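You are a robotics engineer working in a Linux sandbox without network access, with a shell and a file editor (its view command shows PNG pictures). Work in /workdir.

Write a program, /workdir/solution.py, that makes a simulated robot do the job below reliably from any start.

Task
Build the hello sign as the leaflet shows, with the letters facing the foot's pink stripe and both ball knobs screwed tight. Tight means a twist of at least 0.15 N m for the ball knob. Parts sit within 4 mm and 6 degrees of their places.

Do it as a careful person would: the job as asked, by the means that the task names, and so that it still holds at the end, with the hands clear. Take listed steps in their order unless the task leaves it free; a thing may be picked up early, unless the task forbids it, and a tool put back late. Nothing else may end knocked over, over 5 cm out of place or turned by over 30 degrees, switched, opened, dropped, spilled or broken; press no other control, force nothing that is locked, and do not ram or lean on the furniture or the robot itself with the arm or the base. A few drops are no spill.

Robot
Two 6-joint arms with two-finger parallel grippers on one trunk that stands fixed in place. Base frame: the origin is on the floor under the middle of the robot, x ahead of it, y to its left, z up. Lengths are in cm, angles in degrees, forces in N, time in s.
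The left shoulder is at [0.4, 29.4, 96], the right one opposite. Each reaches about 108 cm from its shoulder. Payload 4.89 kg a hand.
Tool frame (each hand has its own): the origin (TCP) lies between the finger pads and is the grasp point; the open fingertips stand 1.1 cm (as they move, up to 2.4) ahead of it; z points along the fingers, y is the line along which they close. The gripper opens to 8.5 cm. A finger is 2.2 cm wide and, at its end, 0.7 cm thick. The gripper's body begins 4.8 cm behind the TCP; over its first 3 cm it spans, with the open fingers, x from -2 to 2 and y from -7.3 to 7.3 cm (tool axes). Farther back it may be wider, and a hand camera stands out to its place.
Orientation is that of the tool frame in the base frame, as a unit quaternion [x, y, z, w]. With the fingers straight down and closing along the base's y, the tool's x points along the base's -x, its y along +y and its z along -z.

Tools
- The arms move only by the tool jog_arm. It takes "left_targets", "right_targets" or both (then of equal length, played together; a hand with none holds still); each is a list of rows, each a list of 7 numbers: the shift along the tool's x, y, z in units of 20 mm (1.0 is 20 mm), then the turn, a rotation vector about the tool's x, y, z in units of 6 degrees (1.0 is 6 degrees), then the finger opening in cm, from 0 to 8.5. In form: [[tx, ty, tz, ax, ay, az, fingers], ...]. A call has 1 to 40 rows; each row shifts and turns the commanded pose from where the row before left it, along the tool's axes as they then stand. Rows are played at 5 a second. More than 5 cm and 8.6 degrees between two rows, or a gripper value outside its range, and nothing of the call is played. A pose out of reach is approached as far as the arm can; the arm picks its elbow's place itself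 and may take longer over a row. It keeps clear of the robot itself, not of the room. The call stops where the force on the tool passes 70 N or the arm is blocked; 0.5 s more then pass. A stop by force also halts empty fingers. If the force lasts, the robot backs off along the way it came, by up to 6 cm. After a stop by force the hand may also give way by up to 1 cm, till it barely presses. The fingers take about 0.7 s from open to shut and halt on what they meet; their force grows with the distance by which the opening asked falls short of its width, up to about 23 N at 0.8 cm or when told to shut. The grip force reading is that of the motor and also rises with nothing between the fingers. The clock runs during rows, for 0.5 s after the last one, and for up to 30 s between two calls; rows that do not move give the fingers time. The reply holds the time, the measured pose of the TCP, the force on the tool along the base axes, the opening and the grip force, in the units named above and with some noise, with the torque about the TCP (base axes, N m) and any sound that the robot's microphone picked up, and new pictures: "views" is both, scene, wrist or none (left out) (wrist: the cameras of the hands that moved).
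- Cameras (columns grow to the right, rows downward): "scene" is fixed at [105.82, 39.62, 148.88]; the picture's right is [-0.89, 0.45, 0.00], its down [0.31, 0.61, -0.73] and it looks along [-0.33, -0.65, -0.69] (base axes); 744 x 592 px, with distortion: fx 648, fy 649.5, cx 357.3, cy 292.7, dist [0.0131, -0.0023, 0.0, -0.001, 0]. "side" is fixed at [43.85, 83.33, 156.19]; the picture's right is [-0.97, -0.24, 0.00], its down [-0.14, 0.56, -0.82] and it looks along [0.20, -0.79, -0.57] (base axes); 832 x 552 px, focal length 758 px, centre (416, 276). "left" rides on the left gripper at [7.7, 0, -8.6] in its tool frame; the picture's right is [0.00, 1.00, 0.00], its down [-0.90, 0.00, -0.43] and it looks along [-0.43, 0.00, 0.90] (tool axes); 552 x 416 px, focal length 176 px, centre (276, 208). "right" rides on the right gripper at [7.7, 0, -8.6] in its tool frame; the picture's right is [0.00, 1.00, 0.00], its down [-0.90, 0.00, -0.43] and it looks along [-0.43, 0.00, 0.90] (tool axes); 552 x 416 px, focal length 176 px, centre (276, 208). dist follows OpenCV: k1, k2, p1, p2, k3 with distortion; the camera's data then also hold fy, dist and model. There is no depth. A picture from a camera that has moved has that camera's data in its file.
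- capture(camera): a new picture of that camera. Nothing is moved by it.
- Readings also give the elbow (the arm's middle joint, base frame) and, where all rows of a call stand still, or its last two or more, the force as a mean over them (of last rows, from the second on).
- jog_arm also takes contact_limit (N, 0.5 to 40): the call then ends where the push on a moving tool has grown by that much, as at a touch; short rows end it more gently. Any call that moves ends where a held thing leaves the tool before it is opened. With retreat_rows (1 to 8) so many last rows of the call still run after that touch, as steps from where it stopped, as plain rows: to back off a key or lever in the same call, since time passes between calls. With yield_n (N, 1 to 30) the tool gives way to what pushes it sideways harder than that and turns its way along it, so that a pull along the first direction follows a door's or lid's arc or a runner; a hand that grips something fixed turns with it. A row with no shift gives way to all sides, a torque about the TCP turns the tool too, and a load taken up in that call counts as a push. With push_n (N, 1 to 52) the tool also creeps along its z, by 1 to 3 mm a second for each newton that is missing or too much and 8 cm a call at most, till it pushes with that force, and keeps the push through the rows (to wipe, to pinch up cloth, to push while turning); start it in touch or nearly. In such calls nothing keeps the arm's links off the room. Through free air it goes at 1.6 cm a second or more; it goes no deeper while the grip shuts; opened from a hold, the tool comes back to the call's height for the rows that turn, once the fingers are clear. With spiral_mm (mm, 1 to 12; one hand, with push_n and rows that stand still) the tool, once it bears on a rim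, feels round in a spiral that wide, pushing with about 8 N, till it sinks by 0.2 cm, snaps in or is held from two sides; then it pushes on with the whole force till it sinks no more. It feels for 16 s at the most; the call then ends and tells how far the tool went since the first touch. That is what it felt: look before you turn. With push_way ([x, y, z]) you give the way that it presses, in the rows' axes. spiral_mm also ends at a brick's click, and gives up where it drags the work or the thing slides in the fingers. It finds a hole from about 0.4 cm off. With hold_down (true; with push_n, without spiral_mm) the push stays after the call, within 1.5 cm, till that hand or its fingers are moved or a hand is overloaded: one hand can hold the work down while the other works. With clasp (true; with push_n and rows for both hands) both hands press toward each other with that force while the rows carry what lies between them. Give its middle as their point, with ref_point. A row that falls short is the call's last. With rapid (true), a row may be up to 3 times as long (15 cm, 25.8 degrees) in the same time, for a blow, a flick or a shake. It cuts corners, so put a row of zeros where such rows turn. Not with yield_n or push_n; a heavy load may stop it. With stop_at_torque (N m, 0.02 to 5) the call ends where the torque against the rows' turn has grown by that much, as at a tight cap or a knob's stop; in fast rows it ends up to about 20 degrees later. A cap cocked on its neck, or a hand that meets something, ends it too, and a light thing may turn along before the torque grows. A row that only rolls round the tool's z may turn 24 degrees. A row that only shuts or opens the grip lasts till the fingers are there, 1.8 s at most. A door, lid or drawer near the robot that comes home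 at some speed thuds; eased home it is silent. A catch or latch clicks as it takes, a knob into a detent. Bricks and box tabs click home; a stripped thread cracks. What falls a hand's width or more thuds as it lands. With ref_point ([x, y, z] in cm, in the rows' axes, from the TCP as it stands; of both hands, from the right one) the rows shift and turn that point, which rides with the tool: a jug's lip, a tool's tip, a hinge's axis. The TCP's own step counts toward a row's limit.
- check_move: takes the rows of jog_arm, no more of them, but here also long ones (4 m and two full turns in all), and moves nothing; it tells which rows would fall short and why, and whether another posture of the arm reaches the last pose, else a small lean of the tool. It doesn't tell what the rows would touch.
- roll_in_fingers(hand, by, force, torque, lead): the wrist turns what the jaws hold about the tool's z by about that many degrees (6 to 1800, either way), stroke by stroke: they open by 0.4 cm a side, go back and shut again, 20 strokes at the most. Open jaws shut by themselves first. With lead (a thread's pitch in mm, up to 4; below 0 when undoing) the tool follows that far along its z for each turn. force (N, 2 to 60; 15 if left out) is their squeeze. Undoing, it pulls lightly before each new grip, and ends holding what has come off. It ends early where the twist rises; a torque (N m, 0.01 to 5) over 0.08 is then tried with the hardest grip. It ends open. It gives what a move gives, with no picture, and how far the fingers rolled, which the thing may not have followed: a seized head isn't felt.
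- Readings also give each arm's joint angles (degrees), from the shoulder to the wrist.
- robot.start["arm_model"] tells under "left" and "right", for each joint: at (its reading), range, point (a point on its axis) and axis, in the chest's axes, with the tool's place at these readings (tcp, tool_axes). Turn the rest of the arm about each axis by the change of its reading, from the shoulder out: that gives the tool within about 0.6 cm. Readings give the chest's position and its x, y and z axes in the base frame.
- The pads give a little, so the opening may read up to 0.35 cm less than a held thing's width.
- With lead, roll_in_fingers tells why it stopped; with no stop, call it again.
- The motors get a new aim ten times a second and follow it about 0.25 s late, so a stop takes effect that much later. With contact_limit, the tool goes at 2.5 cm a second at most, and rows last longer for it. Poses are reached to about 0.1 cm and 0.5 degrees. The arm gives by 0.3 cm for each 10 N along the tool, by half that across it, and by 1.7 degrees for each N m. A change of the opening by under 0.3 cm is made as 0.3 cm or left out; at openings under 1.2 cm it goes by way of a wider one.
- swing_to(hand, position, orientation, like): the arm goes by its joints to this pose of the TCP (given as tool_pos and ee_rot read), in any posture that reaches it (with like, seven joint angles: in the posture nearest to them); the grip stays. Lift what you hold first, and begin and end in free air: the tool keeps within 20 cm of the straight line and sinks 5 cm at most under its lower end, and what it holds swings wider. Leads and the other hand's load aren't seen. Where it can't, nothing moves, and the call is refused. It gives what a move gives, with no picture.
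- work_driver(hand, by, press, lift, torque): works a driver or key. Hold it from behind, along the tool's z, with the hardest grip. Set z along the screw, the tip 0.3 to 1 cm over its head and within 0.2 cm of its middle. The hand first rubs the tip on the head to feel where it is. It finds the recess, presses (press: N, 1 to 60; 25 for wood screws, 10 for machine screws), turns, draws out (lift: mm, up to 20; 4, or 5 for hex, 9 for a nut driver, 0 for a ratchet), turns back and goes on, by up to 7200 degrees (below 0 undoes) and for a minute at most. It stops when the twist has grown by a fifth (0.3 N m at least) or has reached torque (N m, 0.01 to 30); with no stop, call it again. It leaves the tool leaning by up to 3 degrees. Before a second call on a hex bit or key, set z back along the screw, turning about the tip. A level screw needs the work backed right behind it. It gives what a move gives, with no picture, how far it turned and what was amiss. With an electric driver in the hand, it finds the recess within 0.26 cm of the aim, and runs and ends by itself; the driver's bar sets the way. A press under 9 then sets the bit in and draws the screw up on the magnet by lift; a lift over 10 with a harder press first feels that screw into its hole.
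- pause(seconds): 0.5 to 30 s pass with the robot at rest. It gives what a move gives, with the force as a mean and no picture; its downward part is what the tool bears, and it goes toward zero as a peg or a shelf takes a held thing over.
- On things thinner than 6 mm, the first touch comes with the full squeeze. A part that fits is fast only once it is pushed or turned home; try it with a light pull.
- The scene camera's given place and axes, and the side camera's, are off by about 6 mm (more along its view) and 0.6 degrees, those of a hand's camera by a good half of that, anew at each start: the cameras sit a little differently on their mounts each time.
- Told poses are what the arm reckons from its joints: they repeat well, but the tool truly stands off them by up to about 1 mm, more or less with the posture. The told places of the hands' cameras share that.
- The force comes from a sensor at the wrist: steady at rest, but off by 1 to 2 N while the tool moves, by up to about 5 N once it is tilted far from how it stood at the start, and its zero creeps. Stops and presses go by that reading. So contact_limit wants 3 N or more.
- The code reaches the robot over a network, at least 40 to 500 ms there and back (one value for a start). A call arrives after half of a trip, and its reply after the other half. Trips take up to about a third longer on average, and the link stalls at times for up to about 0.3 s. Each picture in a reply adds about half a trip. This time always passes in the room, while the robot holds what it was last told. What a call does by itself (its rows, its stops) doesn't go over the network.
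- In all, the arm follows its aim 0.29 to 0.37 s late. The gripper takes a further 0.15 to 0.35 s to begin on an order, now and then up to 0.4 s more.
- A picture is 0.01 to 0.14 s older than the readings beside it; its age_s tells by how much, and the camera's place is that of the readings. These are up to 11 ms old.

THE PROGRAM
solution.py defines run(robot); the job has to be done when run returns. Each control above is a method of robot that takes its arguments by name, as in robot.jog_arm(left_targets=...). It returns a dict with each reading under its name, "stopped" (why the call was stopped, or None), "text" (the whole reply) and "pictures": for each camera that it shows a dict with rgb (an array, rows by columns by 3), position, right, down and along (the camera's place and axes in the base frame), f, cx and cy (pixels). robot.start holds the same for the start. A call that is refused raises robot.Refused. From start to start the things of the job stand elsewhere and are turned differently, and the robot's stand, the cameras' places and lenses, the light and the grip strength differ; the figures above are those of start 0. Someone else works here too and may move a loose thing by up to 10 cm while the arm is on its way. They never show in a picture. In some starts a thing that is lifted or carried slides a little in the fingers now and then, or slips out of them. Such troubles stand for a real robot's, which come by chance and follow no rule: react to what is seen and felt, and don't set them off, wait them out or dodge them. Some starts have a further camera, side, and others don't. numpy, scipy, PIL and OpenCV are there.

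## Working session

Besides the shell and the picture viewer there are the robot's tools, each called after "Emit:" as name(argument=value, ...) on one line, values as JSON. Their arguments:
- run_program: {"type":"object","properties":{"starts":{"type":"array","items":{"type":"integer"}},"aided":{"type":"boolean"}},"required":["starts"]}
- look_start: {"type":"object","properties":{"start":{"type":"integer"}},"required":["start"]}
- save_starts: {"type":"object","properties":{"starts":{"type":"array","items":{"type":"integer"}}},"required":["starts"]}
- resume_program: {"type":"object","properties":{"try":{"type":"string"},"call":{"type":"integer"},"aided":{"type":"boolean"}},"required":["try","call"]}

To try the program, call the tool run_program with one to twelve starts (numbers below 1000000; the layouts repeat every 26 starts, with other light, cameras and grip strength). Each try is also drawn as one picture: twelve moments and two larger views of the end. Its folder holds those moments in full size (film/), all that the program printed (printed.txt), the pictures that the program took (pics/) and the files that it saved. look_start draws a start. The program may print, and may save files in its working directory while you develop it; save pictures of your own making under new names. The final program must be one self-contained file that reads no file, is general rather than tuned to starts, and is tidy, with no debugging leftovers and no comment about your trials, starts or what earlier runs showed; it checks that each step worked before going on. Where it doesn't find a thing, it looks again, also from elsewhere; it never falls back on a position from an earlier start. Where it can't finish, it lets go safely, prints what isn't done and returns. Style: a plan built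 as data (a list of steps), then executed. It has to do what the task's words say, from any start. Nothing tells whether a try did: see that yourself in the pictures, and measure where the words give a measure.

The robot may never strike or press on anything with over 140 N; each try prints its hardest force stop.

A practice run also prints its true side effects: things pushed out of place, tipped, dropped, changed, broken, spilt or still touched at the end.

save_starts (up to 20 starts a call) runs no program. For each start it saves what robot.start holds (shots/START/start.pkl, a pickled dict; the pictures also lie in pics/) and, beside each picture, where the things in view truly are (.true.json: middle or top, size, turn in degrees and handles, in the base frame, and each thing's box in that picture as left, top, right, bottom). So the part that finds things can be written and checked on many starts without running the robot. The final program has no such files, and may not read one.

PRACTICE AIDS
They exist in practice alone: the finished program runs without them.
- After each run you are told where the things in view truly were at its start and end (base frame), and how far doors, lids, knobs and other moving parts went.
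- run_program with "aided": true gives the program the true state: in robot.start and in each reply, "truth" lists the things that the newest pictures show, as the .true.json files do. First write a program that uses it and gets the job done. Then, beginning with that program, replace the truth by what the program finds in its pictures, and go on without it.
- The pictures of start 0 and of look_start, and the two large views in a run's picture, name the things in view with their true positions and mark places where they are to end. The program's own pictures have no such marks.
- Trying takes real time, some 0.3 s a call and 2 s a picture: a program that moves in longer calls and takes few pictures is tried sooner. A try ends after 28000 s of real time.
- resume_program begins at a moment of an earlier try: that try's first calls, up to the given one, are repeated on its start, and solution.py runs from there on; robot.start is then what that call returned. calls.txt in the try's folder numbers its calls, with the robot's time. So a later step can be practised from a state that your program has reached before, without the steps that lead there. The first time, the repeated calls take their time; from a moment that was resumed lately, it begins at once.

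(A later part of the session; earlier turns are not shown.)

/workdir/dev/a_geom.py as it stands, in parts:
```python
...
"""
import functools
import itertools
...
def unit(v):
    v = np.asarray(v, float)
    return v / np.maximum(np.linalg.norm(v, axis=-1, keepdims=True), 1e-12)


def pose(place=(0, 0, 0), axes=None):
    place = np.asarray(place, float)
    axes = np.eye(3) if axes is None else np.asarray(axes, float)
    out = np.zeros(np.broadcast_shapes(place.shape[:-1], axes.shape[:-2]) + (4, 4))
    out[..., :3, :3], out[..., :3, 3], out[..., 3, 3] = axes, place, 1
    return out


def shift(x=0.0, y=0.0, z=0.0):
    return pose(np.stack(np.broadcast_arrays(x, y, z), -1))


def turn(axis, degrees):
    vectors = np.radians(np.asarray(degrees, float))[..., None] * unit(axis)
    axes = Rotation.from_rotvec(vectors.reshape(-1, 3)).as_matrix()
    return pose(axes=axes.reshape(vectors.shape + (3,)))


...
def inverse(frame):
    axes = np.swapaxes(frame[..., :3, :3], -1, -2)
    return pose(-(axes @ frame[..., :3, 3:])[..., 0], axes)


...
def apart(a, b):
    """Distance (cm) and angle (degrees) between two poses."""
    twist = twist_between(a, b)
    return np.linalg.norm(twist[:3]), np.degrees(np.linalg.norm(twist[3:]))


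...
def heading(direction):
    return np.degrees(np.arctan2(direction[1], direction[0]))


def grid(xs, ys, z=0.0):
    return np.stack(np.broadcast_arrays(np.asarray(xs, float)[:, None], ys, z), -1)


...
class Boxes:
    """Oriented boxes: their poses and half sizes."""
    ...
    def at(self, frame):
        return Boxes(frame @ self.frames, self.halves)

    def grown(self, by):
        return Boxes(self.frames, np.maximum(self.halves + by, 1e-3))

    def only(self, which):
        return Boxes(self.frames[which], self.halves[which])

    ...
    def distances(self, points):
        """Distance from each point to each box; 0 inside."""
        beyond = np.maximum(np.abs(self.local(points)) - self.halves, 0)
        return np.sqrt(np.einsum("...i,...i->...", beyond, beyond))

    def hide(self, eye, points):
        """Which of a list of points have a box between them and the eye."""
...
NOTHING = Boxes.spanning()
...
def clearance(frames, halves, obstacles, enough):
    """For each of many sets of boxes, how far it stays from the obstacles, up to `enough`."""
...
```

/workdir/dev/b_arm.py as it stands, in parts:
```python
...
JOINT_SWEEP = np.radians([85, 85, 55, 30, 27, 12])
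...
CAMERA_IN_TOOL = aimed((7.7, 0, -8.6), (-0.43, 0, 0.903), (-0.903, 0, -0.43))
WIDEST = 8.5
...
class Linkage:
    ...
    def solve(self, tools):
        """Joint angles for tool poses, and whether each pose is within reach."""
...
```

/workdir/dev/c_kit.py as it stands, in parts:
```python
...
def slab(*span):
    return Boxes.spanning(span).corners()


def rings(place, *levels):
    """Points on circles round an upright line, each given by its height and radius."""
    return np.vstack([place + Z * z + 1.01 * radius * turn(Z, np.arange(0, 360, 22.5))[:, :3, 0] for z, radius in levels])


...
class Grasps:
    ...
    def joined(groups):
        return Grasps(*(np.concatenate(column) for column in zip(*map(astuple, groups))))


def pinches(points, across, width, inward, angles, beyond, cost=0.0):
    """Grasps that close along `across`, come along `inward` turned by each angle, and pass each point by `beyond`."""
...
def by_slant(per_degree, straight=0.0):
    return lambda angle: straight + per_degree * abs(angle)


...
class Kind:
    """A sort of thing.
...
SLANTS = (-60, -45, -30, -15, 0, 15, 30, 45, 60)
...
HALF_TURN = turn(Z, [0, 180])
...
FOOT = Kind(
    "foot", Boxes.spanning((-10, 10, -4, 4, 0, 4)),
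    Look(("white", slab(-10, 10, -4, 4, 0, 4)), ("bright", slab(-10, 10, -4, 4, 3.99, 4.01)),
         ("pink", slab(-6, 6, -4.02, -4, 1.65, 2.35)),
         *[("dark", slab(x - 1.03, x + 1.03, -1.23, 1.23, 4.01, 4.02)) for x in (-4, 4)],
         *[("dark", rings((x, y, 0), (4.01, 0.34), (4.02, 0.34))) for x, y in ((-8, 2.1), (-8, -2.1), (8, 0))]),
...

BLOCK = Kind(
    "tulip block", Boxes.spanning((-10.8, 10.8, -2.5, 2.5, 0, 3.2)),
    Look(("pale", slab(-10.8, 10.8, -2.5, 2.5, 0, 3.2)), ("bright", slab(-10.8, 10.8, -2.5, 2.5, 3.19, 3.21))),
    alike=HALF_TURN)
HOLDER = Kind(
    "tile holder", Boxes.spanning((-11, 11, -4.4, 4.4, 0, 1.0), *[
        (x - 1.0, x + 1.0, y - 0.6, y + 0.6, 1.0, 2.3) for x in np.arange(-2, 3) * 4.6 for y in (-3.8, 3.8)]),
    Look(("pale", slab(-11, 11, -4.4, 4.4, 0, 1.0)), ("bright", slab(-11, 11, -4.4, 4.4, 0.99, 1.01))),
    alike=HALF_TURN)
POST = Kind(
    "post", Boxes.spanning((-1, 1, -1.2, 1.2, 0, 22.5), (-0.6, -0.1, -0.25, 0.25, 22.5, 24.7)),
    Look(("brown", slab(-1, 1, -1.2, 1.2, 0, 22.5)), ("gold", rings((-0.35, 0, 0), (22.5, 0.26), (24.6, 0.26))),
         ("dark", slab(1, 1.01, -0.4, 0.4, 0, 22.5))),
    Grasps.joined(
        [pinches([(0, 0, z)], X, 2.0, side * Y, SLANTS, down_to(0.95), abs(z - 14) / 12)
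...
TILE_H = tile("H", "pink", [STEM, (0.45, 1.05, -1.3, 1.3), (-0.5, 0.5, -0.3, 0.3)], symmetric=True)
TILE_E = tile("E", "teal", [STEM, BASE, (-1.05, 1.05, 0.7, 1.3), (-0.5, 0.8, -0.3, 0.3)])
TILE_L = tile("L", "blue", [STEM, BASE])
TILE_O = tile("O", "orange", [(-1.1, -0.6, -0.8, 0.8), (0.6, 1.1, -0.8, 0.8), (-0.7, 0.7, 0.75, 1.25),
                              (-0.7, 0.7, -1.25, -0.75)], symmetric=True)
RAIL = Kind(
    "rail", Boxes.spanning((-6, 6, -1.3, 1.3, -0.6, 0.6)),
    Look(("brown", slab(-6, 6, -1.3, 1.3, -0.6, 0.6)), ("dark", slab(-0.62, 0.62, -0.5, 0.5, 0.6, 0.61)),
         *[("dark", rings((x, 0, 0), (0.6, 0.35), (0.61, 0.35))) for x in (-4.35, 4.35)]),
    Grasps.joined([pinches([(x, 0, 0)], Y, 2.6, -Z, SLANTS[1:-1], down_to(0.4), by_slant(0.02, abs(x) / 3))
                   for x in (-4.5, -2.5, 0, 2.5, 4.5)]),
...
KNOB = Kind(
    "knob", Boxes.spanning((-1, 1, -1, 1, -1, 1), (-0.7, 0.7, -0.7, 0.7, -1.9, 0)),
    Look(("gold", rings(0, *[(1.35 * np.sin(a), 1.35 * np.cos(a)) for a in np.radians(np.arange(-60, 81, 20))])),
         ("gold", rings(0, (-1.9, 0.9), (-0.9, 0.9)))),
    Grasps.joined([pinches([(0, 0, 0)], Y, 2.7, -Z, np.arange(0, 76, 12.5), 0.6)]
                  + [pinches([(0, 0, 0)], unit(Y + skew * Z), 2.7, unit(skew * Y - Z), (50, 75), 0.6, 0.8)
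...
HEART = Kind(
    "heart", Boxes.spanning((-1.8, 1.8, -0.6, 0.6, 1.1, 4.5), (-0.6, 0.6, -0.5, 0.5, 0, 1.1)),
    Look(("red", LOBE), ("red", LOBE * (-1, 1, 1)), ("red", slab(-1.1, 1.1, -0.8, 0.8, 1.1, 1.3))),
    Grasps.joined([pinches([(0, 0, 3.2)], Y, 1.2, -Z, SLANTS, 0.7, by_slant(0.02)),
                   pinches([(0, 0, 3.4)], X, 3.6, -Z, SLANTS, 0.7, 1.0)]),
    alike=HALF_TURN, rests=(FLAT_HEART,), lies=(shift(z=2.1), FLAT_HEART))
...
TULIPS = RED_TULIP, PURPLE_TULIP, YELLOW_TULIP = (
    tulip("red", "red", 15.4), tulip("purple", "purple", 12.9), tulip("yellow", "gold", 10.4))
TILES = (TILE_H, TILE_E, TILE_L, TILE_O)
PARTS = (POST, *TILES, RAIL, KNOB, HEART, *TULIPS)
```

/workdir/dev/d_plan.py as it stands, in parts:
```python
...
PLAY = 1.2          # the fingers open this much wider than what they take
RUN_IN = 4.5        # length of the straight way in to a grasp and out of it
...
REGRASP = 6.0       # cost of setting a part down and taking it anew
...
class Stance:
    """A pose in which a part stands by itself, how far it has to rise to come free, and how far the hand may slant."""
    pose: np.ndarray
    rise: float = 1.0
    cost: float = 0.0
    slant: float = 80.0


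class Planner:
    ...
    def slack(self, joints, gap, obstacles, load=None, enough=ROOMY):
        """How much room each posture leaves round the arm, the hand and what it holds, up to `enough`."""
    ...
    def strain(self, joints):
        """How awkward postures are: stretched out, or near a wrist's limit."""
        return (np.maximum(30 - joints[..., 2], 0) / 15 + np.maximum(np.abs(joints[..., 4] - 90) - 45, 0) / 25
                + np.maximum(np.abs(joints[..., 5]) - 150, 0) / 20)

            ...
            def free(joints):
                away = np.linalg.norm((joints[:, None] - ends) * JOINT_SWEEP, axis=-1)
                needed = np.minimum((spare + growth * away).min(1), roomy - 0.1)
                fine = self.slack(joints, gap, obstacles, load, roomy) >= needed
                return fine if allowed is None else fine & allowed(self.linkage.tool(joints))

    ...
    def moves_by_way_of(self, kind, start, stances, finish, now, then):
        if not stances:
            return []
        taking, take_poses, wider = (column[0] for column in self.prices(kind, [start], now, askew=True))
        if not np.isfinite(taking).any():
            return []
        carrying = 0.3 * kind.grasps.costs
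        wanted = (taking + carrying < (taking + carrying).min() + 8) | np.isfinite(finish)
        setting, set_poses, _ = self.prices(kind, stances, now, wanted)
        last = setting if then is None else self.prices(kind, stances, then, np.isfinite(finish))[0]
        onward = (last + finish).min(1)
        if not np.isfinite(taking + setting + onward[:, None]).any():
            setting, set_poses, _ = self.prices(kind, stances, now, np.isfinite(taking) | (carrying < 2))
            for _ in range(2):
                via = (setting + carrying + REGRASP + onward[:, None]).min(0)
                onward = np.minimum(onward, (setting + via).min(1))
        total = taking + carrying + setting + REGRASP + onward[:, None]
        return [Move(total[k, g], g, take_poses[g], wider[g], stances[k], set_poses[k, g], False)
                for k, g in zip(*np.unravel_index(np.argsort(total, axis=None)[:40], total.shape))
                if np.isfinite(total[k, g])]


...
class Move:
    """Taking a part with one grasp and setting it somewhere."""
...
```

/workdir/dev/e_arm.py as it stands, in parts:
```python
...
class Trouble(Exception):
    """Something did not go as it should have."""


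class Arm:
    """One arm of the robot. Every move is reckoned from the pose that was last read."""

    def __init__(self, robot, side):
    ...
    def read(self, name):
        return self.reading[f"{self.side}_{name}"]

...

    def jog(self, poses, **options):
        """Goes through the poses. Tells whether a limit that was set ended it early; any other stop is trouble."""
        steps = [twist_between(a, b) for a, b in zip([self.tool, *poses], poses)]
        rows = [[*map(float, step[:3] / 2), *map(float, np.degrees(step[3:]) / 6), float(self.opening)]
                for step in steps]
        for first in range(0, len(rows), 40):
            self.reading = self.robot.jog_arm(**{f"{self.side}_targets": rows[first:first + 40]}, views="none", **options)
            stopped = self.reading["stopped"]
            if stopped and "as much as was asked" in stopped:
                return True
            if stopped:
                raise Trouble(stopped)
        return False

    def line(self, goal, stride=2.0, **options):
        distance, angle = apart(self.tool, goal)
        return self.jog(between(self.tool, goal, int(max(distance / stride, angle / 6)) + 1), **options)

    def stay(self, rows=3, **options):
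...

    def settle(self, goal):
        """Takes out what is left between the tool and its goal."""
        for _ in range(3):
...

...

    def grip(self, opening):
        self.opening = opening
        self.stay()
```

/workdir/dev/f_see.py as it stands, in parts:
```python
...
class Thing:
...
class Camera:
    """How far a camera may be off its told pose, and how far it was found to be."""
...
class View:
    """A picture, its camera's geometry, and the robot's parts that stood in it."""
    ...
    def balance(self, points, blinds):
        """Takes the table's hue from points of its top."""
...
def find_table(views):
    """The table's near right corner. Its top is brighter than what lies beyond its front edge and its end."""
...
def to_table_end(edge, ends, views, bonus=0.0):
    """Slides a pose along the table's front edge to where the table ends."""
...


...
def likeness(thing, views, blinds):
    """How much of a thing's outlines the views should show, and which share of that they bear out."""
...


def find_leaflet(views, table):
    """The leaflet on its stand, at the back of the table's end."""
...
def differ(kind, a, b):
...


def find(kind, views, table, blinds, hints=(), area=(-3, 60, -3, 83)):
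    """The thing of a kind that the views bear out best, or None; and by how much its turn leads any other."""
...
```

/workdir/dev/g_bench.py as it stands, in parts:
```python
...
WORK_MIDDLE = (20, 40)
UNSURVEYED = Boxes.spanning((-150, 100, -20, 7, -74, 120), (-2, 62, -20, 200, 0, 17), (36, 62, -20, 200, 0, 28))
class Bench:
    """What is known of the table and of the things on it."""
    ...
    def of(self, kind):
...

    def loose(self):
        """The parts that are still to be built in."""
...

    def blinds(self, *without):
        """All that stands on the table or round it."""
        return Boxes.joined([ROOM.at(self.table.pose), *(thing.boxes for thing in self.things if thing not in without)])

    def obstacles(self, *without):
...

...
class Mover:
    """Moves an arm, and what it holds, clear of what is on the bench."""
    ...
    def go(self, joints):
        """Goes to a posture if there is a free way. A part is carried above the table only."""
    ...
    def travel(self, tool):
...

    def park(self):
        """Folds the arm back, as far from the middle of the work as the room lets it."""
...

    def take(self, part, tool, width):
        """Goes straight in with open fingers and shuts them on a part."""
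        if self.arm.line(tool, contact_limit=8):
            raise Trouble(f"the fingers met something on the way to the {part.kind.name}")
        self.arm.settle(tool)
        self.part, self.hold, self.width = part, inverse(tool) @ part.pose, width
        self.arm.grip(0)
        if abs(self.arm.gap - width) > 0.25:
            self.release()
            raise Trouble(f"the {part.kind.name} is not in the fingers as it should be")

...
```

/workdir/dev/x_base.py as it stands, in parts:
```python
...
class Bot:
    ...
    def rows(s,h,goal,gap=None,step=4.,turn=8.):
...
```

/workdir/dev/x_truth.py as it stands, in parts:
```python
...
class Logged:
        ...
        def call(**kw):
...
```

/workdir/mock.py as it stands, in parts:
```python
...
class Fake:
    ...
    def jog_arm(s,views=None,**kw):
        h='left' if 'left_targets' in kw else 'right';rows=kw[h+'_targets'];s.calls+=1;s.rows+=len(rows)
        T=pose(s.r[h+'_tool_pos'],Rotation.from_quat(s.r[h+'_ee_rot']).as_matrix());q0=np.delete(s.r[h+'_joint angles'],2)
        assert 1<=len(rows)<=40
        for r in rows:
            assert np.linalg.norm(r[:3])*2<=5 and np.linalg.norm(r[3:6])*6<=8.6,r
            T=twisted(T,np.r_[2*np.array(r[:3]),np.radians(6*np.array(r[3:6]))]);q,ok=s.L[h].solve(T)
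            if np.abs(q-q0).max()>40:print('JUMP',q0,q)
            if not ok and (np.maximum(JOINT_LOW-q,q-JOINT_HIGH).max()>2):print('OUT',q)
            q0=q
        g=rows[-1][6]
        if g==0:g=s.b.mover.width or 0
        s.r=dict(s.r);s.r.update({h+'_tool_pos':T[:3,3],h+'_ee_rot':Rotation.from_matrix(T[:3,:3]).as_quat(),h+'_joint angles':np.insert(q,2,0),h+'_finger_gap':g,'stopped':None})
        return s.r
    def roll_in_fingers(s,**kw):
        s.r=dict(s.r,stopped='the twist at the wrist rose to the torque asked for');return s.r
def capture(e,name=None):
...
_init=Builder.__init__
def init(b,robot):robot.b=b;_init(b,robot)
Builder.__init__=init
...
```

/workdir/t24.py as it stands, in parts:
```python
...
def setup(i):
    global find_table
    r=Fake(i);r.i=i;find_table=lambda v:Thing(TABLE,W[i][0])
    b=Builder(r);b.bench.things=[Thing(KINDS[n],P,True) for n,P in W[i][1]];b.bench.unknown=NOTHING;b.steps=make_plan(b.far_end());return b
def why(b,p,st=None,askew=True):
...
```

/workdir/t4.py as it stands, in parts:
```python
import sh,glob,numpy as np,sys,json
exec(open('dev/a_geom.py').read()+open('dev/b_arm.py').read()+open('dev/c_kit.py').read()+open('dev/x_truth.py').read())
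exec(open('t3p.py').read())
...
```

```bash
cd /workdir && python3 - <<'EOF'
p='dev/d_plan.py';s=open(p).read()
s=s.replace('''    """A pose in which a part stands by itself, how far it has to rise to come free, and how far the hand may slant."""
    pose: np.ndarray
    rise: float = 1.0
    cost: float = 0.0
    slant: float = 80.0
''','''    """A pose in which a part stands by itself, and how far it has to rise from there to be well free.

    `host` is the thing that it is plugged into, if any, and `slant` how far the hand may lean there.
    """
    pose: np.ndarray
    rise: float = 1.0
    cost: float = 0.0
    host: object = None
    slant: float = 80.0
''')
s=s.replace('''        total = taking + carrying + setting + REGRASP + onward[:, None]
''','''        onward[[then is not None and stance.host is not None for stance in stances]] = np.inf
        total = taking + carrying + setting + REGRASP + onward[:, None]
''')
s=s.replace('''        if not np.isfinite(taking + setting + onward[:, None]).any():
''','''        at_once = np.array([then is None or stance.host is None for stance in stances])
        if not np.isfinite(taking + setting + onward[:, None])[at_once].any():
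''').replace("        onward[[then is not None and stance.host is not None for stance in stances]] = np.inf\n","        onward[~at_once] = np.inf\n")
open(p,'w').write(s)

p='dev/c_kit.py';s=open(p).read()
s=s.replace('''("bright", slab(-10.8, 10.8, -2.5, 2.5, 3.19, 3.21))),''','''("bright", slab(-10.8, 10.8, -2.5, 2.5, 3.19, 3.21)),
         *[("dark", rings((x, 0, 0), (3.21, 0.34), (3.22, 0.34))) for x in BLOCK_HOLES]),''').replace("BLOCK = Kind(","BLOCK_HOLES = (-2.75, 2.75)\nBLOCK = Kind(")
s=s.replace('''pinches([(0, 0, 3.2)], Y, 1.2, -Z, SLANTS, 0.7, by_slant(0.02)),
                   pinches([(0, 0, 3.4)], X, 3.6, -Z, SLANTS, 0.7, 1.0)''','''pinches([(0, 0, 3.2)], Y, 1.2, -Z, np.arange(-60, 61, 7.5), 0.7, by_slant(0.02)),
                   pinches([(0, 0, 3.4)], X, 3.6, -Z, np.arange(-60, 61, 7.5), 0.7, 1.0)''')
open(p,'w').write(s)

p='dev/e_arm.py';s=open(p).read()
s=s.replace('''    """Something did not go as it should have."""
''','''    """Something did not go as it should have."""


class Blocked(Trouble):
    """No way was found to do something; nothing has been moved."""
''')
s=s.replace('''    def jog(self, poses''','''    def call(self, control, **arguments):
        """Uses one of the robot's moving controls, and tells why that was stopped, if it was."""
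        try:
            self.reading = getattr(self.robot, control)(**arguments)
        except self.robot.Refused as refusal:
            raise Trouble(str(refusal)) from refusal
        return self.reading["stopped"] or ""

    def jog(self, poses''')
s=s.replace('''            self.reading = self.robot.jog_arm(**{f"{self.side}_targets": rows[first:first + 40]}, views="none", **options)
            stopped = self.reading["stopped"]
            if stopped and "as much as was asked" in stopped:''','''            stopped = self.call("jog_arm", **{f"{self.side}_targets": rows[first:first + 40]}, views="none", **options)
            if "as much as was asked" in stopped:''')
s=s.replace('''    def grip(self, opening):
        self.opening = opening
        self.stay()
''','''    def grip(self, opening, **options):
        self.opening = opening
        self.stay(**options)

    def weigh(self):
        """The upward force on the tool."""
        self.call("pause", seconds=1.0)
        return self.read("contact_force")[2]
''')
open(p,'w').write(s)

p='dev/g_bench.py';s=open(p).read()
s=s.replace('''    def blinds(self''','''    def relocate(self, thing, frame):
        """Notes a thing's new pose. What is built into the foot goes along with it."""
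        for part in self.things if thing.kind is FOOT else ():
            if part.seated:
                part.pose = frame @ inverse(thing.pose) @ part.pose
        thing.pose = frame

    def blinds(self''')
a=s.index('    def take(self')
s=s[:a]+'''    def take(self, part, move, source):
        """Goes straight in with open fingers and shuts them on a part."""
        grasps = part.kind.grasps
        tool, width = source @ grasps.tools[move.grasp], grasps.widths[move.grasp]
        if self.arm.line(tool, contact_limit=8):
            raise Trouble(f"the fingers met something on the way to the {part.kind.name}")
        self.arm.settle(tool)
        self.part, self.hold, self.width, part.pose = part, inverse(tool) @ source, width, source
        self.arm.grip(0, **({"yield_n": 10} if move.wider else {}))
        if abs(self.arm.gap - width) > max(0.25, 0 if move.last else 0.22 * width):
            self.width = max(width, self.arm.gap)
            self.release()
            raise Trouble(f"the {part.kind.name} is not in the fingers as it should be")
        self.width = self.arm.gap

    @property
    def holding(self):
        return self.part is not None and self.arm.gap > self.width - max(0.3, 0.22 * self.width)

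    def check_hold(self):
        if not self.holding:
            raise Trouble(f"the {self.part.kind.name} has left the fingers")

    def tool_for(self, part_pose):
        return part_pose @ inverse(self.hold)

    def lift(self, height):
        self.arm.line(shift(z=height) @ self.arm.tool)

    def lower(self, part_pose, stride, limit):
        """Brings the held part straight to a pose, or till it touches. Tells by how much it stays above that pose."""
        goal = self.tool_for(part_pose)
        self.arm.line(goal, stride, contact_limit=limit)
        self.check_hold()
        return self.arm.tool[2, 3] - goal[2, 3]

    def set_down(self, part_pose):
        if self.lower(shift(z=-0.2) @ part_pose, 0.3, 3.5) > 1.0:
            raise Trouble(f"something is in the way under the {self.part.kind.name}")
        self.part.pose = part_pose
        self.release()

    def release(self):
        """Opens the fingers and draws them back."""
        self.arm.grip(min(self.width + PLAY, WIDEST))
        self.part = None
        self.arm.line(self.arm.tool @ shift(z=-RUN_IN))
'''
open(p,'w').write(s)
EOF
cat > dev/h_eyes.py <<'EOF'


# ---------------------------------------------------------------- looking

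SURVEY = [(18, 42), (12, 22), (28, 22), (30, 44), (28, 64), (10, 64), (8, 42), (10, 12), (20, 36)]
NEAR, FAR = 16.0, 30.0      # distances of the hand's camera
PLAIN = 14.0                # by this much one way of lying has to lead all others


def camera_for(name):
    return Camera((0.6, 0.6, 1.0, 0.6, 0.6, 0.6) if name == "scene" else (0.4, 0.4, 0.5, 0.4, 0.4, 0.4))


def first_views(robot, arms):
    boxes = Boxes.joined(arm.boxes for arm in arms)
    return [View(robot.start["pictures"][name], camera_for(name), boxes) for name in ("scene", "left", "right")]


class Eyes:
    """Keeps the bench up to date through the scene camera and the working hand's camera."""

    def __init__(self, mover):
        self.mover, self.arm, self.bench = mover, mover.arm, mover.bench
        self.cameras = {name: camera_for(name) for name in (self.arm.side, "scene")}
        self.views = []     # the views since anything was last moved
        self.random = np.random.default_rng(2)

    def capture(self, name=None):
        name = name or self.arm.side
        picture = self.arm.robot.capture(camera=name)["pictures"][name]
        view = View(picture, self.cameras[name], Boxes.joined([self.arm.boxes, self.bench.idle_arm]))
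        view.balance(carry(self.bench.table.pose, grid(np.arange(2.0, 38), np.arange(4.0, 82))), self.bench.blinds())
        self.views.append(view)
        return view

    def viewpoints(self, mark, distance, blinds, count=2000):
        """Postures that show a place, first those that show it from a side from which it has not been seen."""
        draw, outward = self.random.uniform, unit((mark - self.arm.linkage.base) * (1, 1, 0))
        cameras = (turn(np.cross(outward, Z), draw(-10, 45, count)) @ turn(outward, draw(-25, 25, count))
                   @ turn(Z, draw(0, 360, count)) @ turn(X, 180) @ CAMERA_IN_TOOL)
        rays = unit(np.stack([draw(-0.6, 0.6, count), draw(-0.55, 0.05, count), np.ones(count)], 1))
        sights, ranges = -np.einsum("nij,nj->ni", cameras[:, :3, :3], rays), distance * draw(0.95, 1.6, count)
        cameras[:, :3, 3] = mark + ranges[:, None] * sights
        joints, reached = self.arm.linkage.solve(cameras @ inverse(CAMERA_IN_TOOL))
        fine = reached & (sights[:, 2] > 0.45) & ~blinds.hide(mark, cameras[:, :3, 3])
        novelty = np.ones(count)
        for frame in (view.frame for view in self.views):
            if np.linalg.norm(frame[:3, 3] - mark) < 1.7 * distance:
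                changes = np.hstack([sights - unit(frame[:3, 3] - mark), 0.3 * (cameras[:, :3, 0] - frame[:3, 0])])
                novelty = np.minimum(novelty, np.linalg.norm(changes, axis=1))
        worth = (novelty - 1.2 * ranges / distance - 1.5 * (sights[:, 2] - 0.72) ** 2 - 0.2 * self.mover.planner.strain(joints)
                 - np.linalg.norm((joints - self.arm.joints) * JOINT_SWEEP, axis=1) / 400)
        joints = joints[fine][np.argsort(-worth[fine])]
        return joints[self.mover.planner.slack(joints, self.arm.gap, self.bench.obstacles(), enough=2.5) > 2.4] \
            if len(joints) else joints

    def look(self, mark, distance, thing=None):
        """Takes a picture of a place from a new side."""
        for farther in (1, 1.6):
            blinds = self.bench.blinds(thing).grown(-0.3)
            blinds = blinds.only(blinds.distances(mark) > 0)
            if any(self.mover.go(joints) for joints in self.viewpoints(mark, farther * distance, blinds)[:4]):
                break
        return self.capture()

    def survey(self):
        """Looks over the whole table, finds every thing, and works out how far the cameras are off."""
        bench = self.bench
        bench.things, bench.unknown, self.views = [], UNSURVEYED, []
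        for number, place in enumerate(SURVEY):
            self.look(bench.place(*place), FAR)
            if number % 4 == 0:
                self.capture("scene")
        bench.table.pose = to_table_end(bench.table.pose, np.arange(-14, 10, 0.5), self.views)
        bench.things.append(find_leaflet(self.views, bench.table.pose))
        for kind in (FOOT, *TULIPS, BLOCK, HOLDER, HEART, *TILES, TILE_L, POST, POST, RAIL, KNOB, KNOB):
            thing = Thing(kind)
            if kind is BLOCK:
                red, purple = (bench.of(tulip)[0].pose[:3, 3] for tulip in (RED_TULIP, PURPLE_TULIP))
                thing.pose = pose((red + purple) / 2 - 0.6 * Z) @ turn(Z, heading(red - purple))
            self.search(thing)
            bench.things.append(thing)
            if kind is FOOT:
                self.calibrate((8, 6, 4, 3, 2, 2))
        self.calibrate((3, 2, 2))
        bench.unknown = NOTHING

    def calibrate(self, reaches):
        fit([self.bench.table, *self.bench.things], self.views, self.bench.blinds, ON_TABLE, reaches,
            cameras=list(self.cameras.values()))

    def spot(self, thing):
        """Looks for a thing in the views at hand, and tells whether it is in them."""
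        hints = [] if thing.pose is None else [thing.pose]
        found, lead = find(thing.kind, self.views, self.bench.table.pose, self.bench.blinds(thing), hints)
        if found:
            self.bench.relocate(thing, found.pose)
            thing.sure = lead > PLAIN
        return bool(found)

    def search(self, thing):
        """Looks at further places of the table till a thing is found."""
        for place in SURVEY:
            if len(self.views) > 1 and self.spot(thing):
                return
            self.look(self.bench.place(*place), FAR)
            self.capture("scene")
        raise Trouble(f"the {thing.kind.name} is nowhere to be seen")

    def examine(self, thing):
        """Looks at a thing from near, and from further sides, till it is plain where and how it lies."""
        for _ in range(4):
            self.look(thing.middle, NEAR, thing)
            if len(self.views) < 2:
                self.capture("scene")
            believed = thing.middle
            self.search(thing)
            if thing.sure and np.linalg.norm(thing.middle - believed) < 4:
                break
        thing.sure = True

    def refit(self, thing, views, spread, axes=None, reaches=(6, 4, 2.5, 2)):
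        """Corrects a thing's pose by a little. Tells whether the views bear it out, or None if they hardly show it."""
        blinds, moved = self.bench.blinds(thing), Thing(thing.kind, thing.pose)
        fit([moved], views, lambda _: blinds, spread, reaches, axes)
        expected, share = likeness(moved, views, blinds)
        if expected < 12:
            return None
        if share > 0.3:
            self.bench.relocate(thing, moved.pose)
        return bool(share > 0.3)

    def confirm(self, part, spread):
        """Tells whether a part is where it is believed to be, looking from further sides if need be."""
        self.views = []
        for distance in (NEAR, NEAR, FAR):
            self.look(part.middle, distance, part)
            if self.refit(part, self.views, spread):
                return True
        return False
EOF
sed -i 's/for part in self.things if thing.kind is FOOT else ():/for part in self.things if thing in self.of(FOOT) else ():/' dev/g_bench.py
cat > dev/i_build.py <<'EOF'


# ---------------------------------------------------------------- the plan

POST_TOP = 23.1     # above the table


@dataclass(eq=False)
class Step:
    """An action of the builder. To build a part in, it brings it from `depth` above to its `seat` in the foot's frame."""
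    title: str
    action: str
    kind: Kind = None
    seat: np.ndarray = None
    depth: float = 0.0


def make_plan():
    """The leaflet's steps, with what has to be done before and after them. The foot's stripe is on its -y side."""
    ends = [("left", -1), ("right", 1)]
    tiles = zip((TILE_O, TILE_L, TILE_L, TILE_E, TILE_H), 5.9 + 3.8 * np.arange(5))
    holes = [(YELLOW_TULIP, -8, -2.1), (RED_TULIP, -8, 2.1), (PURPLE_TULIP, 8, 0)]
    return [
        Step("find the parts", "survey"),
        Step("have the foot within reach", "set_foot"),
        Step("lay out the parts that the sign would cut off", "lay_out"),
        *[Step(f"plug in the {name} post", "build_in", POST, shift(4 * end, 0, 0.6) @ turn(Z, 90 + 90 * end), 3.4)
          for name, end in ends],
        *[Step(f"slide in the {kind.name}", "build_in", kind, shift(z=z), POST_TOP + 1.9 - z) for kind, z in tiles],
        Step("put on the top rail", "build_in", RAIL, shift(z=23.7), 2.2),
        *[Step(f"screw on the {name} knob", "build_in", KNOB, shift(4.35 * end, 0, 26.2), 1.0) for name, end in ends],
        Step("plug in the heart", "build_in", HEART, shift(z=23.2), 1.1),
        *[Step(f"plug in the {kind.name}", "build_in", kind, shift(x, y, 0.6), 3.4) for kind, x, y in holes],
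        Step("draw the hand back", "withdraw")]


# ---------------------------------------------------------------- building

HOPS = [radius * turn(Z, angle)[:3, 0] for radius, angles in (
    (0, [0]), (0.2, [90, 270, 30, 210, 150, 330]), (0.4, range(0, 360, 30))) for angle in angles]
IN_HAND = (0.25, 0.04, 0.25, 0.4, 3.0, 0.4)     # how far a held part may be off, in the tool's axes
IN_SOCKET = (0.02, 0.02, 0.002, 0.7, 0.7, 1.0)
SLIGHTLY = (0.3, 0.3, 0.002, 0.02, 0.02, 4.0)
SEATED = (0.2, 0.2, 0.4, 1.0, 1.0, 2.0)
TIGHT = 0.22        # N m


class Builder:
    """Carries out a plan with one arm; the other one waits out of the way."""

    def __init__(self, robot, plan):
        arms = [Arm(robot, side) for side in ("left", "right")]
        self.bench = Bench(find_table(first_views(robot, arms)))
        middle = self.bench.place(*WORK_MIDDLE)
        self.arm, self.other_arm = sorted(arms, key=lambda arm: np.linalg.norm(arm.linkage.base - middle))
        self.mover = Mover(self.arm, self.bench)
        self.planner, self.eyes = self.mover.planner, Eyes(self.mover)
        self.todo = list(plan)
        self.part_for = {}                      # by step
        self.handling = None                    # the part last reached for, its stance then, and the grasp
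        self.mishaps = collections.Counter()    # by part and grasp

    @property
    def foot(self):
        return self.bench.of(FOOT)[0]

    @property
    def steps(self):
        """The steps still to come in which a part is built in."""
        return [step for step in self.todo if step.kind]

    def step_of(self, part):
        return next(step for step in self.steps if self.part_for[step] is part)

    def goals(self, step, foot=None):
        """The stances in which a step's part may be let go. A tile slides down the rest of its grooves by itself."""
        foot = self.foot.pose if foot is None else foot
        return [Stance(foot @ shift(z=height) @ step.seat, step.depth - height + 1, 0.15 * height, self.foot,
                       2 if step.kind is KNOB else 65) for height in np.arange(0, max(step.depth - 3.8, 0.5))]

    def future(self, step, foot=None):
        """The obstacles as they will be at a step, leaving out the parts that are loose now."""
        foot = self.foot.pose if foot is None else foot
        built = [s.kind.boxes.at(foot @ s.seat) for s in self.steps[:self.steps.index(step)]]
        return Boxes.joined([self.bench.obstacles(self.foot, *self.bench.loose()), FOOT.boxes.at(foot), *built])

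    # ---- getting ready

    def survey(self, _):
        self.bench.idle_arm = self.arm.boxes
        Mover(self.other_arm, self.bench).park()
        self.bench.idle_arm = self.other_arm.boxes
        self.eyes.survey()
        for thing in [self.foot, *self.bench.loose()]:
            if not thing.sure:
                self.eyes.examine(thing)
        for kind in (POST, KNOB):   # of two like steps, the one farther from the arm comes first
            first = next(n for n, step in enumerate(self.todo) if step.kind is kind)
            self.todo[first:first + 2] = sorted(self.todo[first:first + 2], key=lambda step: -np.linalg.norm(
                (self.foot.pose @ step.seat)[:3, 3] - self.arm.linkage.base))
        self.share_out()

    def share_out(self):
        """Gives each step its part; of two like parts, the one that is easier to have for it."""
        for kind in PARTS:
            steps, parts = [step for step in self.steps if step.kind is kind], self.bench.of(kind)
            if len(parts) > 1:
                parts = min(itertools.permutations(parts), key=lambda order: sum(map(self.effort, order, steps)))
            self.part_for.update(zip(steps, parts))

    def effort(self, part, step):
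        """The cost of building a part in from where it is, as the sign will be at a step."""
        return min((move.cost for move in self.moves(part, self.goals(step), self.future(step))), default=1000)

    def within_reach(self, step, foot):
        prices = self.planner.prices(step.kind, self.goals(step, foot), self.future(step, foot).grown(0.1))[0]
        return np.isfinite(prices).any()

    def set_foot(self, _):
        """Leaves the foot where it is if the hand gets at all its seats there, else moves it as little as will do."""
        foot = self.foot
        hardest = sorted(self.steps, key=lambda step: self.within_reach(step, foot.pose))
        if self.within_reach(hardest[0], foot.pose):
            return
        changes = [(x, y, angle) for x in range(-4, 5) for y in range(-4, 5) for angle in (0, -10, 10, -20, 20)
                   if 0 < np.hypot(x, y) <= 4]
        poses = np.array([shift(x, y) @ foot.pose @ turn(Z, angle) for x, y, angle in changes])
        rooms = [clearance(poses[:, None] @ FOOT.boxes.frames, FOOT.boxes.halves, self.bench.blinds(foot, *without), 1) > 0.5
                 for without in ([], self.bench.loose())]
        costs = np.linalg.norm(np.array(changes) * (1, 1, 0.1), axis=1) + 3 * ~rooms[0]
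        for frame in poses[rooms[1]][np.argsort(costs[rooms[1]])]:
            outward = 0.7 * unit((frame[:3, 3] - self.arm.linkage.base) * (1, 1, 0))
            if all(self.within_reach(step, pose(outward) @ frame) for step in hardest):
                return self.move_foot(frame)

    def move_foot(self, frame):
        there = FOOT.boxes.at(frame)
        for part in self.bench.loose():
            if clearance(there.frames[None], there.halves, part.boxes, 1)[0] < 0.5:
                self.put_aside(part, [self.foot])
        self.put(self.foot, self.bring(self.foot, lambda: [Stance(frame)]))
        self.eyes.examine(self.foot)
        self.share_out()

    def lay_out(self, _):
        for step in self.steps:
            if self.effort(self.part_for[step], step) >= 1000:
                with contextlib.suppress(Blocked):
                    self.put_aside(self.part_for[step])

    # ---- moving parts

    def stopovers(self, part, keep_off=()):
        """Where a part can be left for a while: on the table, a post in a socket, a tulip in the block."""
        others = Boxes.joined([self.bench.blinds(part), *(thing.boxes.grown(5) for thing in keep_off)])
        block, holes = self.bench.of(BLOCK)[0], []
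        if part.kind is POST:
            holes = [Stance(self.foot.pose @ step.seat @ half, 4.4, 1.0, self.foot)
                     for step in self.steps if step.kind is POST for half in HALF_TURN]
        if part.kind in TULIPS:
            holes = [Stance(block.pose @ shift(x, 0, 0.6), 3.6, 1.0, block) for x in BLOCK_HOLES]
        vacant = [hole for hole in holes if others.distances(hole.pose[:3, 3] + 10 * Z).min() > 1]
        return self.bench.stopovers(part.kind, others, self.arm.linkage.base) + vacant

    def moves(self, part, goals, now, then=None, keep_off=()):
        moves = self.planner.moves(part.kind, self.bench.stance(part), goals, lambda: self.stopovers(part, keep_off), now, then)
        return sorted(moves, key=lambda move: move.cost + 2 * self.mishaps[part, move.grasp])

    def put_aside(self, part, keep_off=()):
        """Sets a part down on a free place, from which it can be taken when its step comes."""
        step = self.step_of(part)
        later = [self.part_for[s] for s in self.steps[self.steps.index(step) + 1:]]
        then = Boxes.joined([self.future(step), *(thing.boxes for thing in later if thing not in keep_off)])
        self.put(part, self.pick_up(part, lambda: self.goals(step), then, keep_off))

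    def bring(self, part, goals):
        """Brings a part above one of its goals, setting it down and taking it anew where one grasp will not do."""
        for _ in range(5):
            move = self.pick_up(part, goals)
            if move.last:
                return move
            self.put(part, move)
        raise Trouble(f"the {part.kind.name} does not come to lie so that it can be built in")

    def pick_up(self, part, goals, then=None, keep_off=()):
        """Takes a part and carries it above the place where it is to go next."""
        for _ in range(8):
            for thing in self.bench.things:
                if not thing.sure and thing.kind in (FOOT, *PARTS):
                    self.eyes.examine(thing)
            moves = self.moves(part, goals(), self.bench.obstacles(part), then, keep_off)
            if not moves:
                self.clear_way(part, goals(), then, keep_off)
                continue
            move = next((move for move in moves[:8] if self.reach_for(part, move)), None)
            if move is None:
                raise Blocked(f"there is no free way to the {part.kind.name}")
            planned, believed = inverse(part.pose) @ move.source, part.pose
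            if self.check_bench(part) and apart(part.pose, believed)[0] < 0.7:
                self.carry(part, move, part.pose @ planned)
                return move
        raise Trouble(f"the {part.kind.name} cannot be taken")

    def reach_for(self, part, move):
        grasps = part.kind.grasps
        self.arm.grip(min(grasps.widths[move.grasp] + PLAY + move.wider, WIDEST))
        return self.mover.travel(move.source @ grasps.tools[move.grasp] @ shift(z=-RUN_IN))

    def check_bench(self, part):
        """A last look before a grasp corrects the part's pose. Tells whether things are still where they were."""
        view = self.eyes.capture()
        if self.eyes.refit(part, [view], SLIGHTLY) is False:
            part.sure, self.eyes.views = False, [view]
        return part.sure

    def carry(self, part, move, source):
        stance = self.bench.stance(part)
        self.eyes.views, self.handling = [], (part, stance, move.grasp)
        self.mover.take(part, move, source)
        self.mover.lift(stance.rise)
        if not self.mover.travel(self.mover.tool_for(shift(z=move.stance.rise) @ move.target)):
            raise Trouble(f"there is no free way for the {part.kind.name}")

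    def clear_way(self, part, goals, then, keep_off):
        """Puts aside one of the fewest neighbours that keep the hand from a part."""
        others = [thing for thing in self.bench.loose() if thing is not part and thing not in keep_off]
        near = sorted(others, key=lambda thing: thing.boxes.distances(part.boxes.frames[:, :3, 3]).min())[:5]
        for blockers in itertools.chain(*(itertools.combinations(near, count) for count in (1, 2, 3, 5))):
            if self.moves(part, goals, self.bench.obstacles(part, *blockers), then, keep_off):
                with contextlib.suppress(Blocked):
                    return self.put_aside(blockers[0], [*keep_off, part])
        raise Blocked(f"the hand cannot get at the {part.kind.name}")

    def put(self, part, move):
        """Lets the held part down, onto the table or into its host, and lets go of it."""
        host, depth = move.stance.host, move.stance.rise - 1
        if host is None:
            self.mover.set_down(move.target)
            part.sure = part.kind is not KNOB and part.kind not in TULIPS   # these roll
        else:
            target = inverse(host.pose) @ move.target
            self.enter(part, host, shift(z=depth) @ target, min(0.55 * depth, 0.8))
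            if part.kind is KNOB:
                self.screw()
            elif self.mover.lower(shift(z=-0.1) @ host.pose @ target, 0.5, 6) > 0.4:
                raise Trouble(f"the {part.kind.name} does not go home")
            part.pose = host.pose @ target
            self.mover.release()
        self.handling = None

    # ---- building parts in

    def build_in(self, step):
        """Brings a step's part into its seat, unless it has dropped into that, and sees that it sits there."""
        part = self.part_for[step]
        if not self.sits(part, step):
            self.put(part, self.bring(part, lambda: self.goals(step)))
            if not self.sits(part, step):
                raise Trouble(f"the {part.kind.name} is not seen in its place")
        part.seated = part.sure = True

    def sits(self, part, step):
        """Whether a part that was let go in its seat, or right above that, is seen in it."""
        seat = self.foot.pose @ step.seat
        if np.linalg.norm((seat - part.pose)[:2, 3]) > 1 or differ(part.kind, part.pose, seat):
            return False
        part.pose = min(seat @ part.kind.alike, key=lambda like: apart(like, part.pose)[1])
        part.sure = self.eyes.confirm(part, SEATED) and apart(part.pose, seat)[0] < 0.6
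        return part.sure

    def post_tops(self):
        """The foot's frame, shifted and turned as the tops of the posts have it."""
        tops = np.array([(inverse(self.foot.pose) @ post.pose @ (0, 0, 22.5, 1))[:2] for post in self.bench.of(POST)])
        left, right = tops[tops[:, 0].argsort()]
        return self.foot.pose @ shift(*tops.mean(0)) @ turn(Z, heading(right - left))

    def sight(self, part, host, on_posts):
        """Sees how the part sits in the fingers, and how that stands which is to take it."""
        views = [self.eyes.capture(), self.eyes.capture("scene")]
        self.eyes.views, tool = [], self.arm.tool
        part.pose = tool @ self.mover.hold
        self.eyes.refit(part, views, IN_HAND, tool, (10, 6, 4, 2.5, 2))
        self.mover.hold = inverse(tool) @ part.pose
        if self.eyes.refit(host, views, SLIGHTLY) is False:
            host.sure = False
            raise Trouble(f"the {host.kind.name} is not where it was")
        for post in self.bench.of(POST) if on_posts else ():
            self.eyes.refit(post, views, IN_SOCKET, post.pose @ shift(z=1.7))

    def enter(self, part, host, mouth, probe):
        """Brings the part `probe` deep into the mouth of its seat: by sight, and where that is not enough by feel."""
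        on_posts = mouth[2, 3] > POST_TOP
        for hops in (HOPS[:3], HOPS):
            self.sight(part, host, on_posts)
            frame = self.post_tops() if on_posts else host.pose
            for hop in hops:
                aim = frame @ pose(hop) @ mouth
                self.arm.settle(self.mover.tool_for(shift(z=0.4) @ aim))
                short = self.mover.lower(shift(z=-probe) @ aim, 0.15, 3)
                if short < 0.55 * probe:
                    self.mover.hold = self.mover.hold @ inverse(aim) @ host.pose @ mouth
                    return
                self.mover.lift(probe - short + 0.5)
        raise Trouble(f"the {part.kind.name} does not find its way in")

    def screw(self):
        """Turns the knob that has caught its stud till it is tight."""
        for _ in range(6):
            stopped = self.arm.call("roll_in_fingers", hand=self.arm.side, by=720, force=15, lead=1.0, torque=TIGHT)
            if "torque asked for" in stopped:
                return
        self.mover.release()
        raise Trouble("the knob does not come tight")

    def withdraw(self, _=None):
        self.mover.park()

    # ---- when things go wrong

    def do(self, step, attempts=6):
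        """Does a step; after trouble it frees the hand and tries again."""
        for attempt in range(1, attempts + 1):
            try:
                self.free_hand()
                return getattr(self, step.action)(step)
            except Trouble as trouble:
                print(f"Trouble while trying to {step.title}: {trouble}.")
                if attempt == attempts:
                    raise

    def free_hand(self):
        """Draws back from a part that was being handled; if that is still held, sets it down on a free place."""
        if self.handling is None:
            return
        (part, origin, grasp), mover = self.handling, self.mover
        self.mishaps[part, grasp] += 1
        self.eyes.views, part.sure = [], False
        if mover.part:
            part.pose = self.arm.tool @ mover.hold
        if not mover.holding:
            mover.part = self.handling = None
            self.arm.grip(max(self.arm.opening, self.arm.gap + PLAY / 2))
            self.arm.line(self.arm.tool @ shift(z=-RUN_IN), contact_limit=15)
            return
        mover.lift(self.bench.stance(part).rise)
        stances, wanted = self.stopovers(part), np.arange(len(part.kind.grasps.widths)) == grasp
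        moves = []
        if stances:
            costs, poses, _ = self.planner.prices(part.kind, stances, self.bench.obstacles(part), wanted)
            moves = [Move(costs[n, grasp], grasp, None, 0, stances[n], poses[n, grasp], False)
                     for n in np.argsort(costs[:, grasp])[:4] if np.isfinite(costs[n, grasp])]
        for move in [*moves, Move(0, grasp, None, 0, origin, origin.pose, False)]:
            if mover.travel(mover.tool_for(shift(z=move.stance.rise) @ move.target)):
                return self.put(part, move)
        raise Trouble(f"there is no place for the {part.kind.name}")

    def give_up(self):
        """Sets down what is held, as far as that can be done, and draws the hand back."""
        for action in (self.free_hand, self.free_hand, self.withdraw):
            with contextlib.suppress(Trouble):
                action()


def run(robot):
    builder = Builder(robot, make_plan())
    try:
        while builder.todo:
            builder.do(builder.todo[0])
            builder.todo.pop(0)
    except Trouble:
        builder.give_up()
        print("Not done:", "; ".join(step.title for step in builder.todo))
EOF
sed -i 's/^import functools$/import collections\nimport contextlib\nimport functools/' dev/a_geom.py
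python3 - <<'EOF'
s=open('/workdir/mock.py').read()
s=s.replace("def init(b,robot):robot.b=b;_init(b,robot)","def init(b,robot,plan):robot.b=b;_init(b,robot,plan)\nBuilder.do=lambda b,step:getattr(b,step.action)(step)\nBuilder.give_up=lambda b:traceback.print_exc(0)")
s=s.replace("    def roll_in","    def pause(s,**kw):return s.r\n    def roll_in")
s=s.replace("if g==0:g=s.b.mover.width or 0","if g==0:g=s.b.mover.width or 0\n        s.r['stopped']=None")
open('/workdir/mock.py','w').write(s)
s=open('/workdir/t24.py').read()
s=s.replace("b=Builder(r);","b=Builder(r,make_plan());").replace("b.steps=make_plan(b.far_end());","")
open('/workdir/t24.py','w').write(s)
EOF
timeout 579 ./par.sh mock.py {0..25} | cut -c1-250
```

```text
0 28s calls 374 rows 2648 pics 84 L^ post~ post post~ post O L L E~ E H rail knob~ knob knob~ knob red^ purple^ heart yellow red purple~ purple 
1 27s calls 378 rows 2612 pics 81 L^ post~ post post~ post O L L~ L E H rail~ rail knob~ knob knob~ knob red^ heart yellow red purple 
2 28s calls 337 rows 2363 pics 81 post~ post post O L L E H red^ rail~ rail knob~ knob~ knob knob~ knob heart yellow red purple 
3 27s calls 351 rows 2336 pics 79 post~ post post~ post O L~ L L E H rail knob~ knob knob~ knob red^ heart yellow red purple 
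4 32s calls 395 rows 2654 pics 86 foot post~ post~ post post~ post O L L~ L E H rail knob~ knob knob~ knob red^ purple^ heart yellow red purple 
Blocked: the hand cannot get at the knob
Not done: screw on the left knob; plug in the heart; plug in the yellow tulip; plug in the red tulip; plug in the purple tulip; draw the hand back
5 28s calls 201 rows 1383 pics 49 post post~ post O L L E H rail knob~ knob 
6 31s calls 369 rows 2513 pics 81 L^ post~ post post O~ O L L E~ E H rail~ rail knob~ knob knob~ knob red^ heart yellow red purple 
7 38s calls 364 rows 2338 pics 84 foot post~ post post~ post~ post O L L E H rail knob~ knob knob~ knob red^ heart yellow red purple 
8 42s calls 450 rows 2876 pics 93 foot L^ post~ post~ post post~ post O L L~ L E~ E yellow^ purple^ H~ H red^ rail~ rail knob~ knob knob~ knob heart yellow red purple 
9 35s calls 382 rows 2586 pics 84 post~ post post~ post O~ O L L~ L E H~ H rail~ rail knob~ knob knob~ knob red^ heart yellow red purple 
10 33s calls 433 rows 2828 pics 85 L^ post~ post~ post post~ post~ post O~ O~ O~ O L L E~ E H rail knob~ knob red^ knob~ knob heart yellow red purple 
11 32s calls 347 rows 2486 pics 81 post~ post post~ post O L L E H rail knob~ knob~ knob knob~ knob red^ heart yellow red purple 
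12 43s calls 409 rows 2647 pics 91 post~ post post~ post O~ O L L~ L E H rail knob~ knob~ knob knob~ knob~ knob red^ purple^ heart yellow red purple 
13 27s calls 374 rows 2689 pics 82 post~ post post~ post~ post O~ O L L E H~ H rail~ rail knob~ knob knob~ knob red^ heart yellow red purple 
14 41s calls 470 rows 3144 pics 96 foot L^ H^ post~ post post~ post~ post O yellow^ L~ L~ L L E~ E H rail knob~ knob knob~ knob~ knob red^ purple^ heart yellow red purple 
15 26s calls 356 rows 2450 pics 80 L^ post~ post post~ post O L L E H~ H rail knob~ knob knob~ knob red^ heart yellow red purple 
16 36s calls 424 rows 2764 pics 89 L^ O^ H^ post~ post post~ post~ post O L L E H~ H~ H rail knob~ knob knob~ knob~ knob red^ heart yellow red purple 
17 29s calls 368 rows 2411 pics 81 O^ post~ post post~ post O L~ L~ L L E H rail knob~ knob knob~ knob red^ heart yellow red purple 
18 46s calls 319 rows 2163 pics 76 post post~ post O~ O L L E H rail knob~ knob~ knob knob~ knob heart yellow red purple 
19 40s calls 378 rows 2607 pics 81 post~ post post~ post O~ O L L E H rail~ rail knob~ knob~ knob knob~ knob red^ heart yellow red purple 
20 27s calls 375 rows 2616 pics 81 L^ post~ post~ post post~ post O L L E H~ H rail knob~ knob knob~ knob red^ heart yellow red purple 
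21 54s calls 348 rows 2479 pics 83 post post~ post O L L E H rail knob~ knob~ knob knob~ knob~ knob red^ heart yellow red purple 
22 45s calls 360 rows 2441 pics 84 knob^ post post~ post O L L E H rail~ rail knob~ knob knob~ knob~ knob red^ heart yellow red purple 
23 27s calls 369 rows 2449 pics 82 E^ post~ post post~ post O L L~ L E H rail knob~ knob knob~ knob red^ heart yellow red purple 
Blocked: the hand cannot get at the post
Not done: plug in the left post; plug in the right post; slide in the letter O; slide in the letter L; slide in the letter L; slide in the letter E; slide in the letter H; put on the top rail; screw on the left knob; screw on the right knob; plug in 
24 24s calls 32 rows 329 pics 10 H^ 
Blocked: the hand cannot get at the rail
Not done: put on the top rail; screw on the left knob; screw on the right knob; plug in the heart; plug in the yellow tulip; plug in the red tulip; plug in the purple tulip; draw the hand back
25 26s calls 184 rows 1328 pics 42 L^ post~ post post~ post O L L E H 
```

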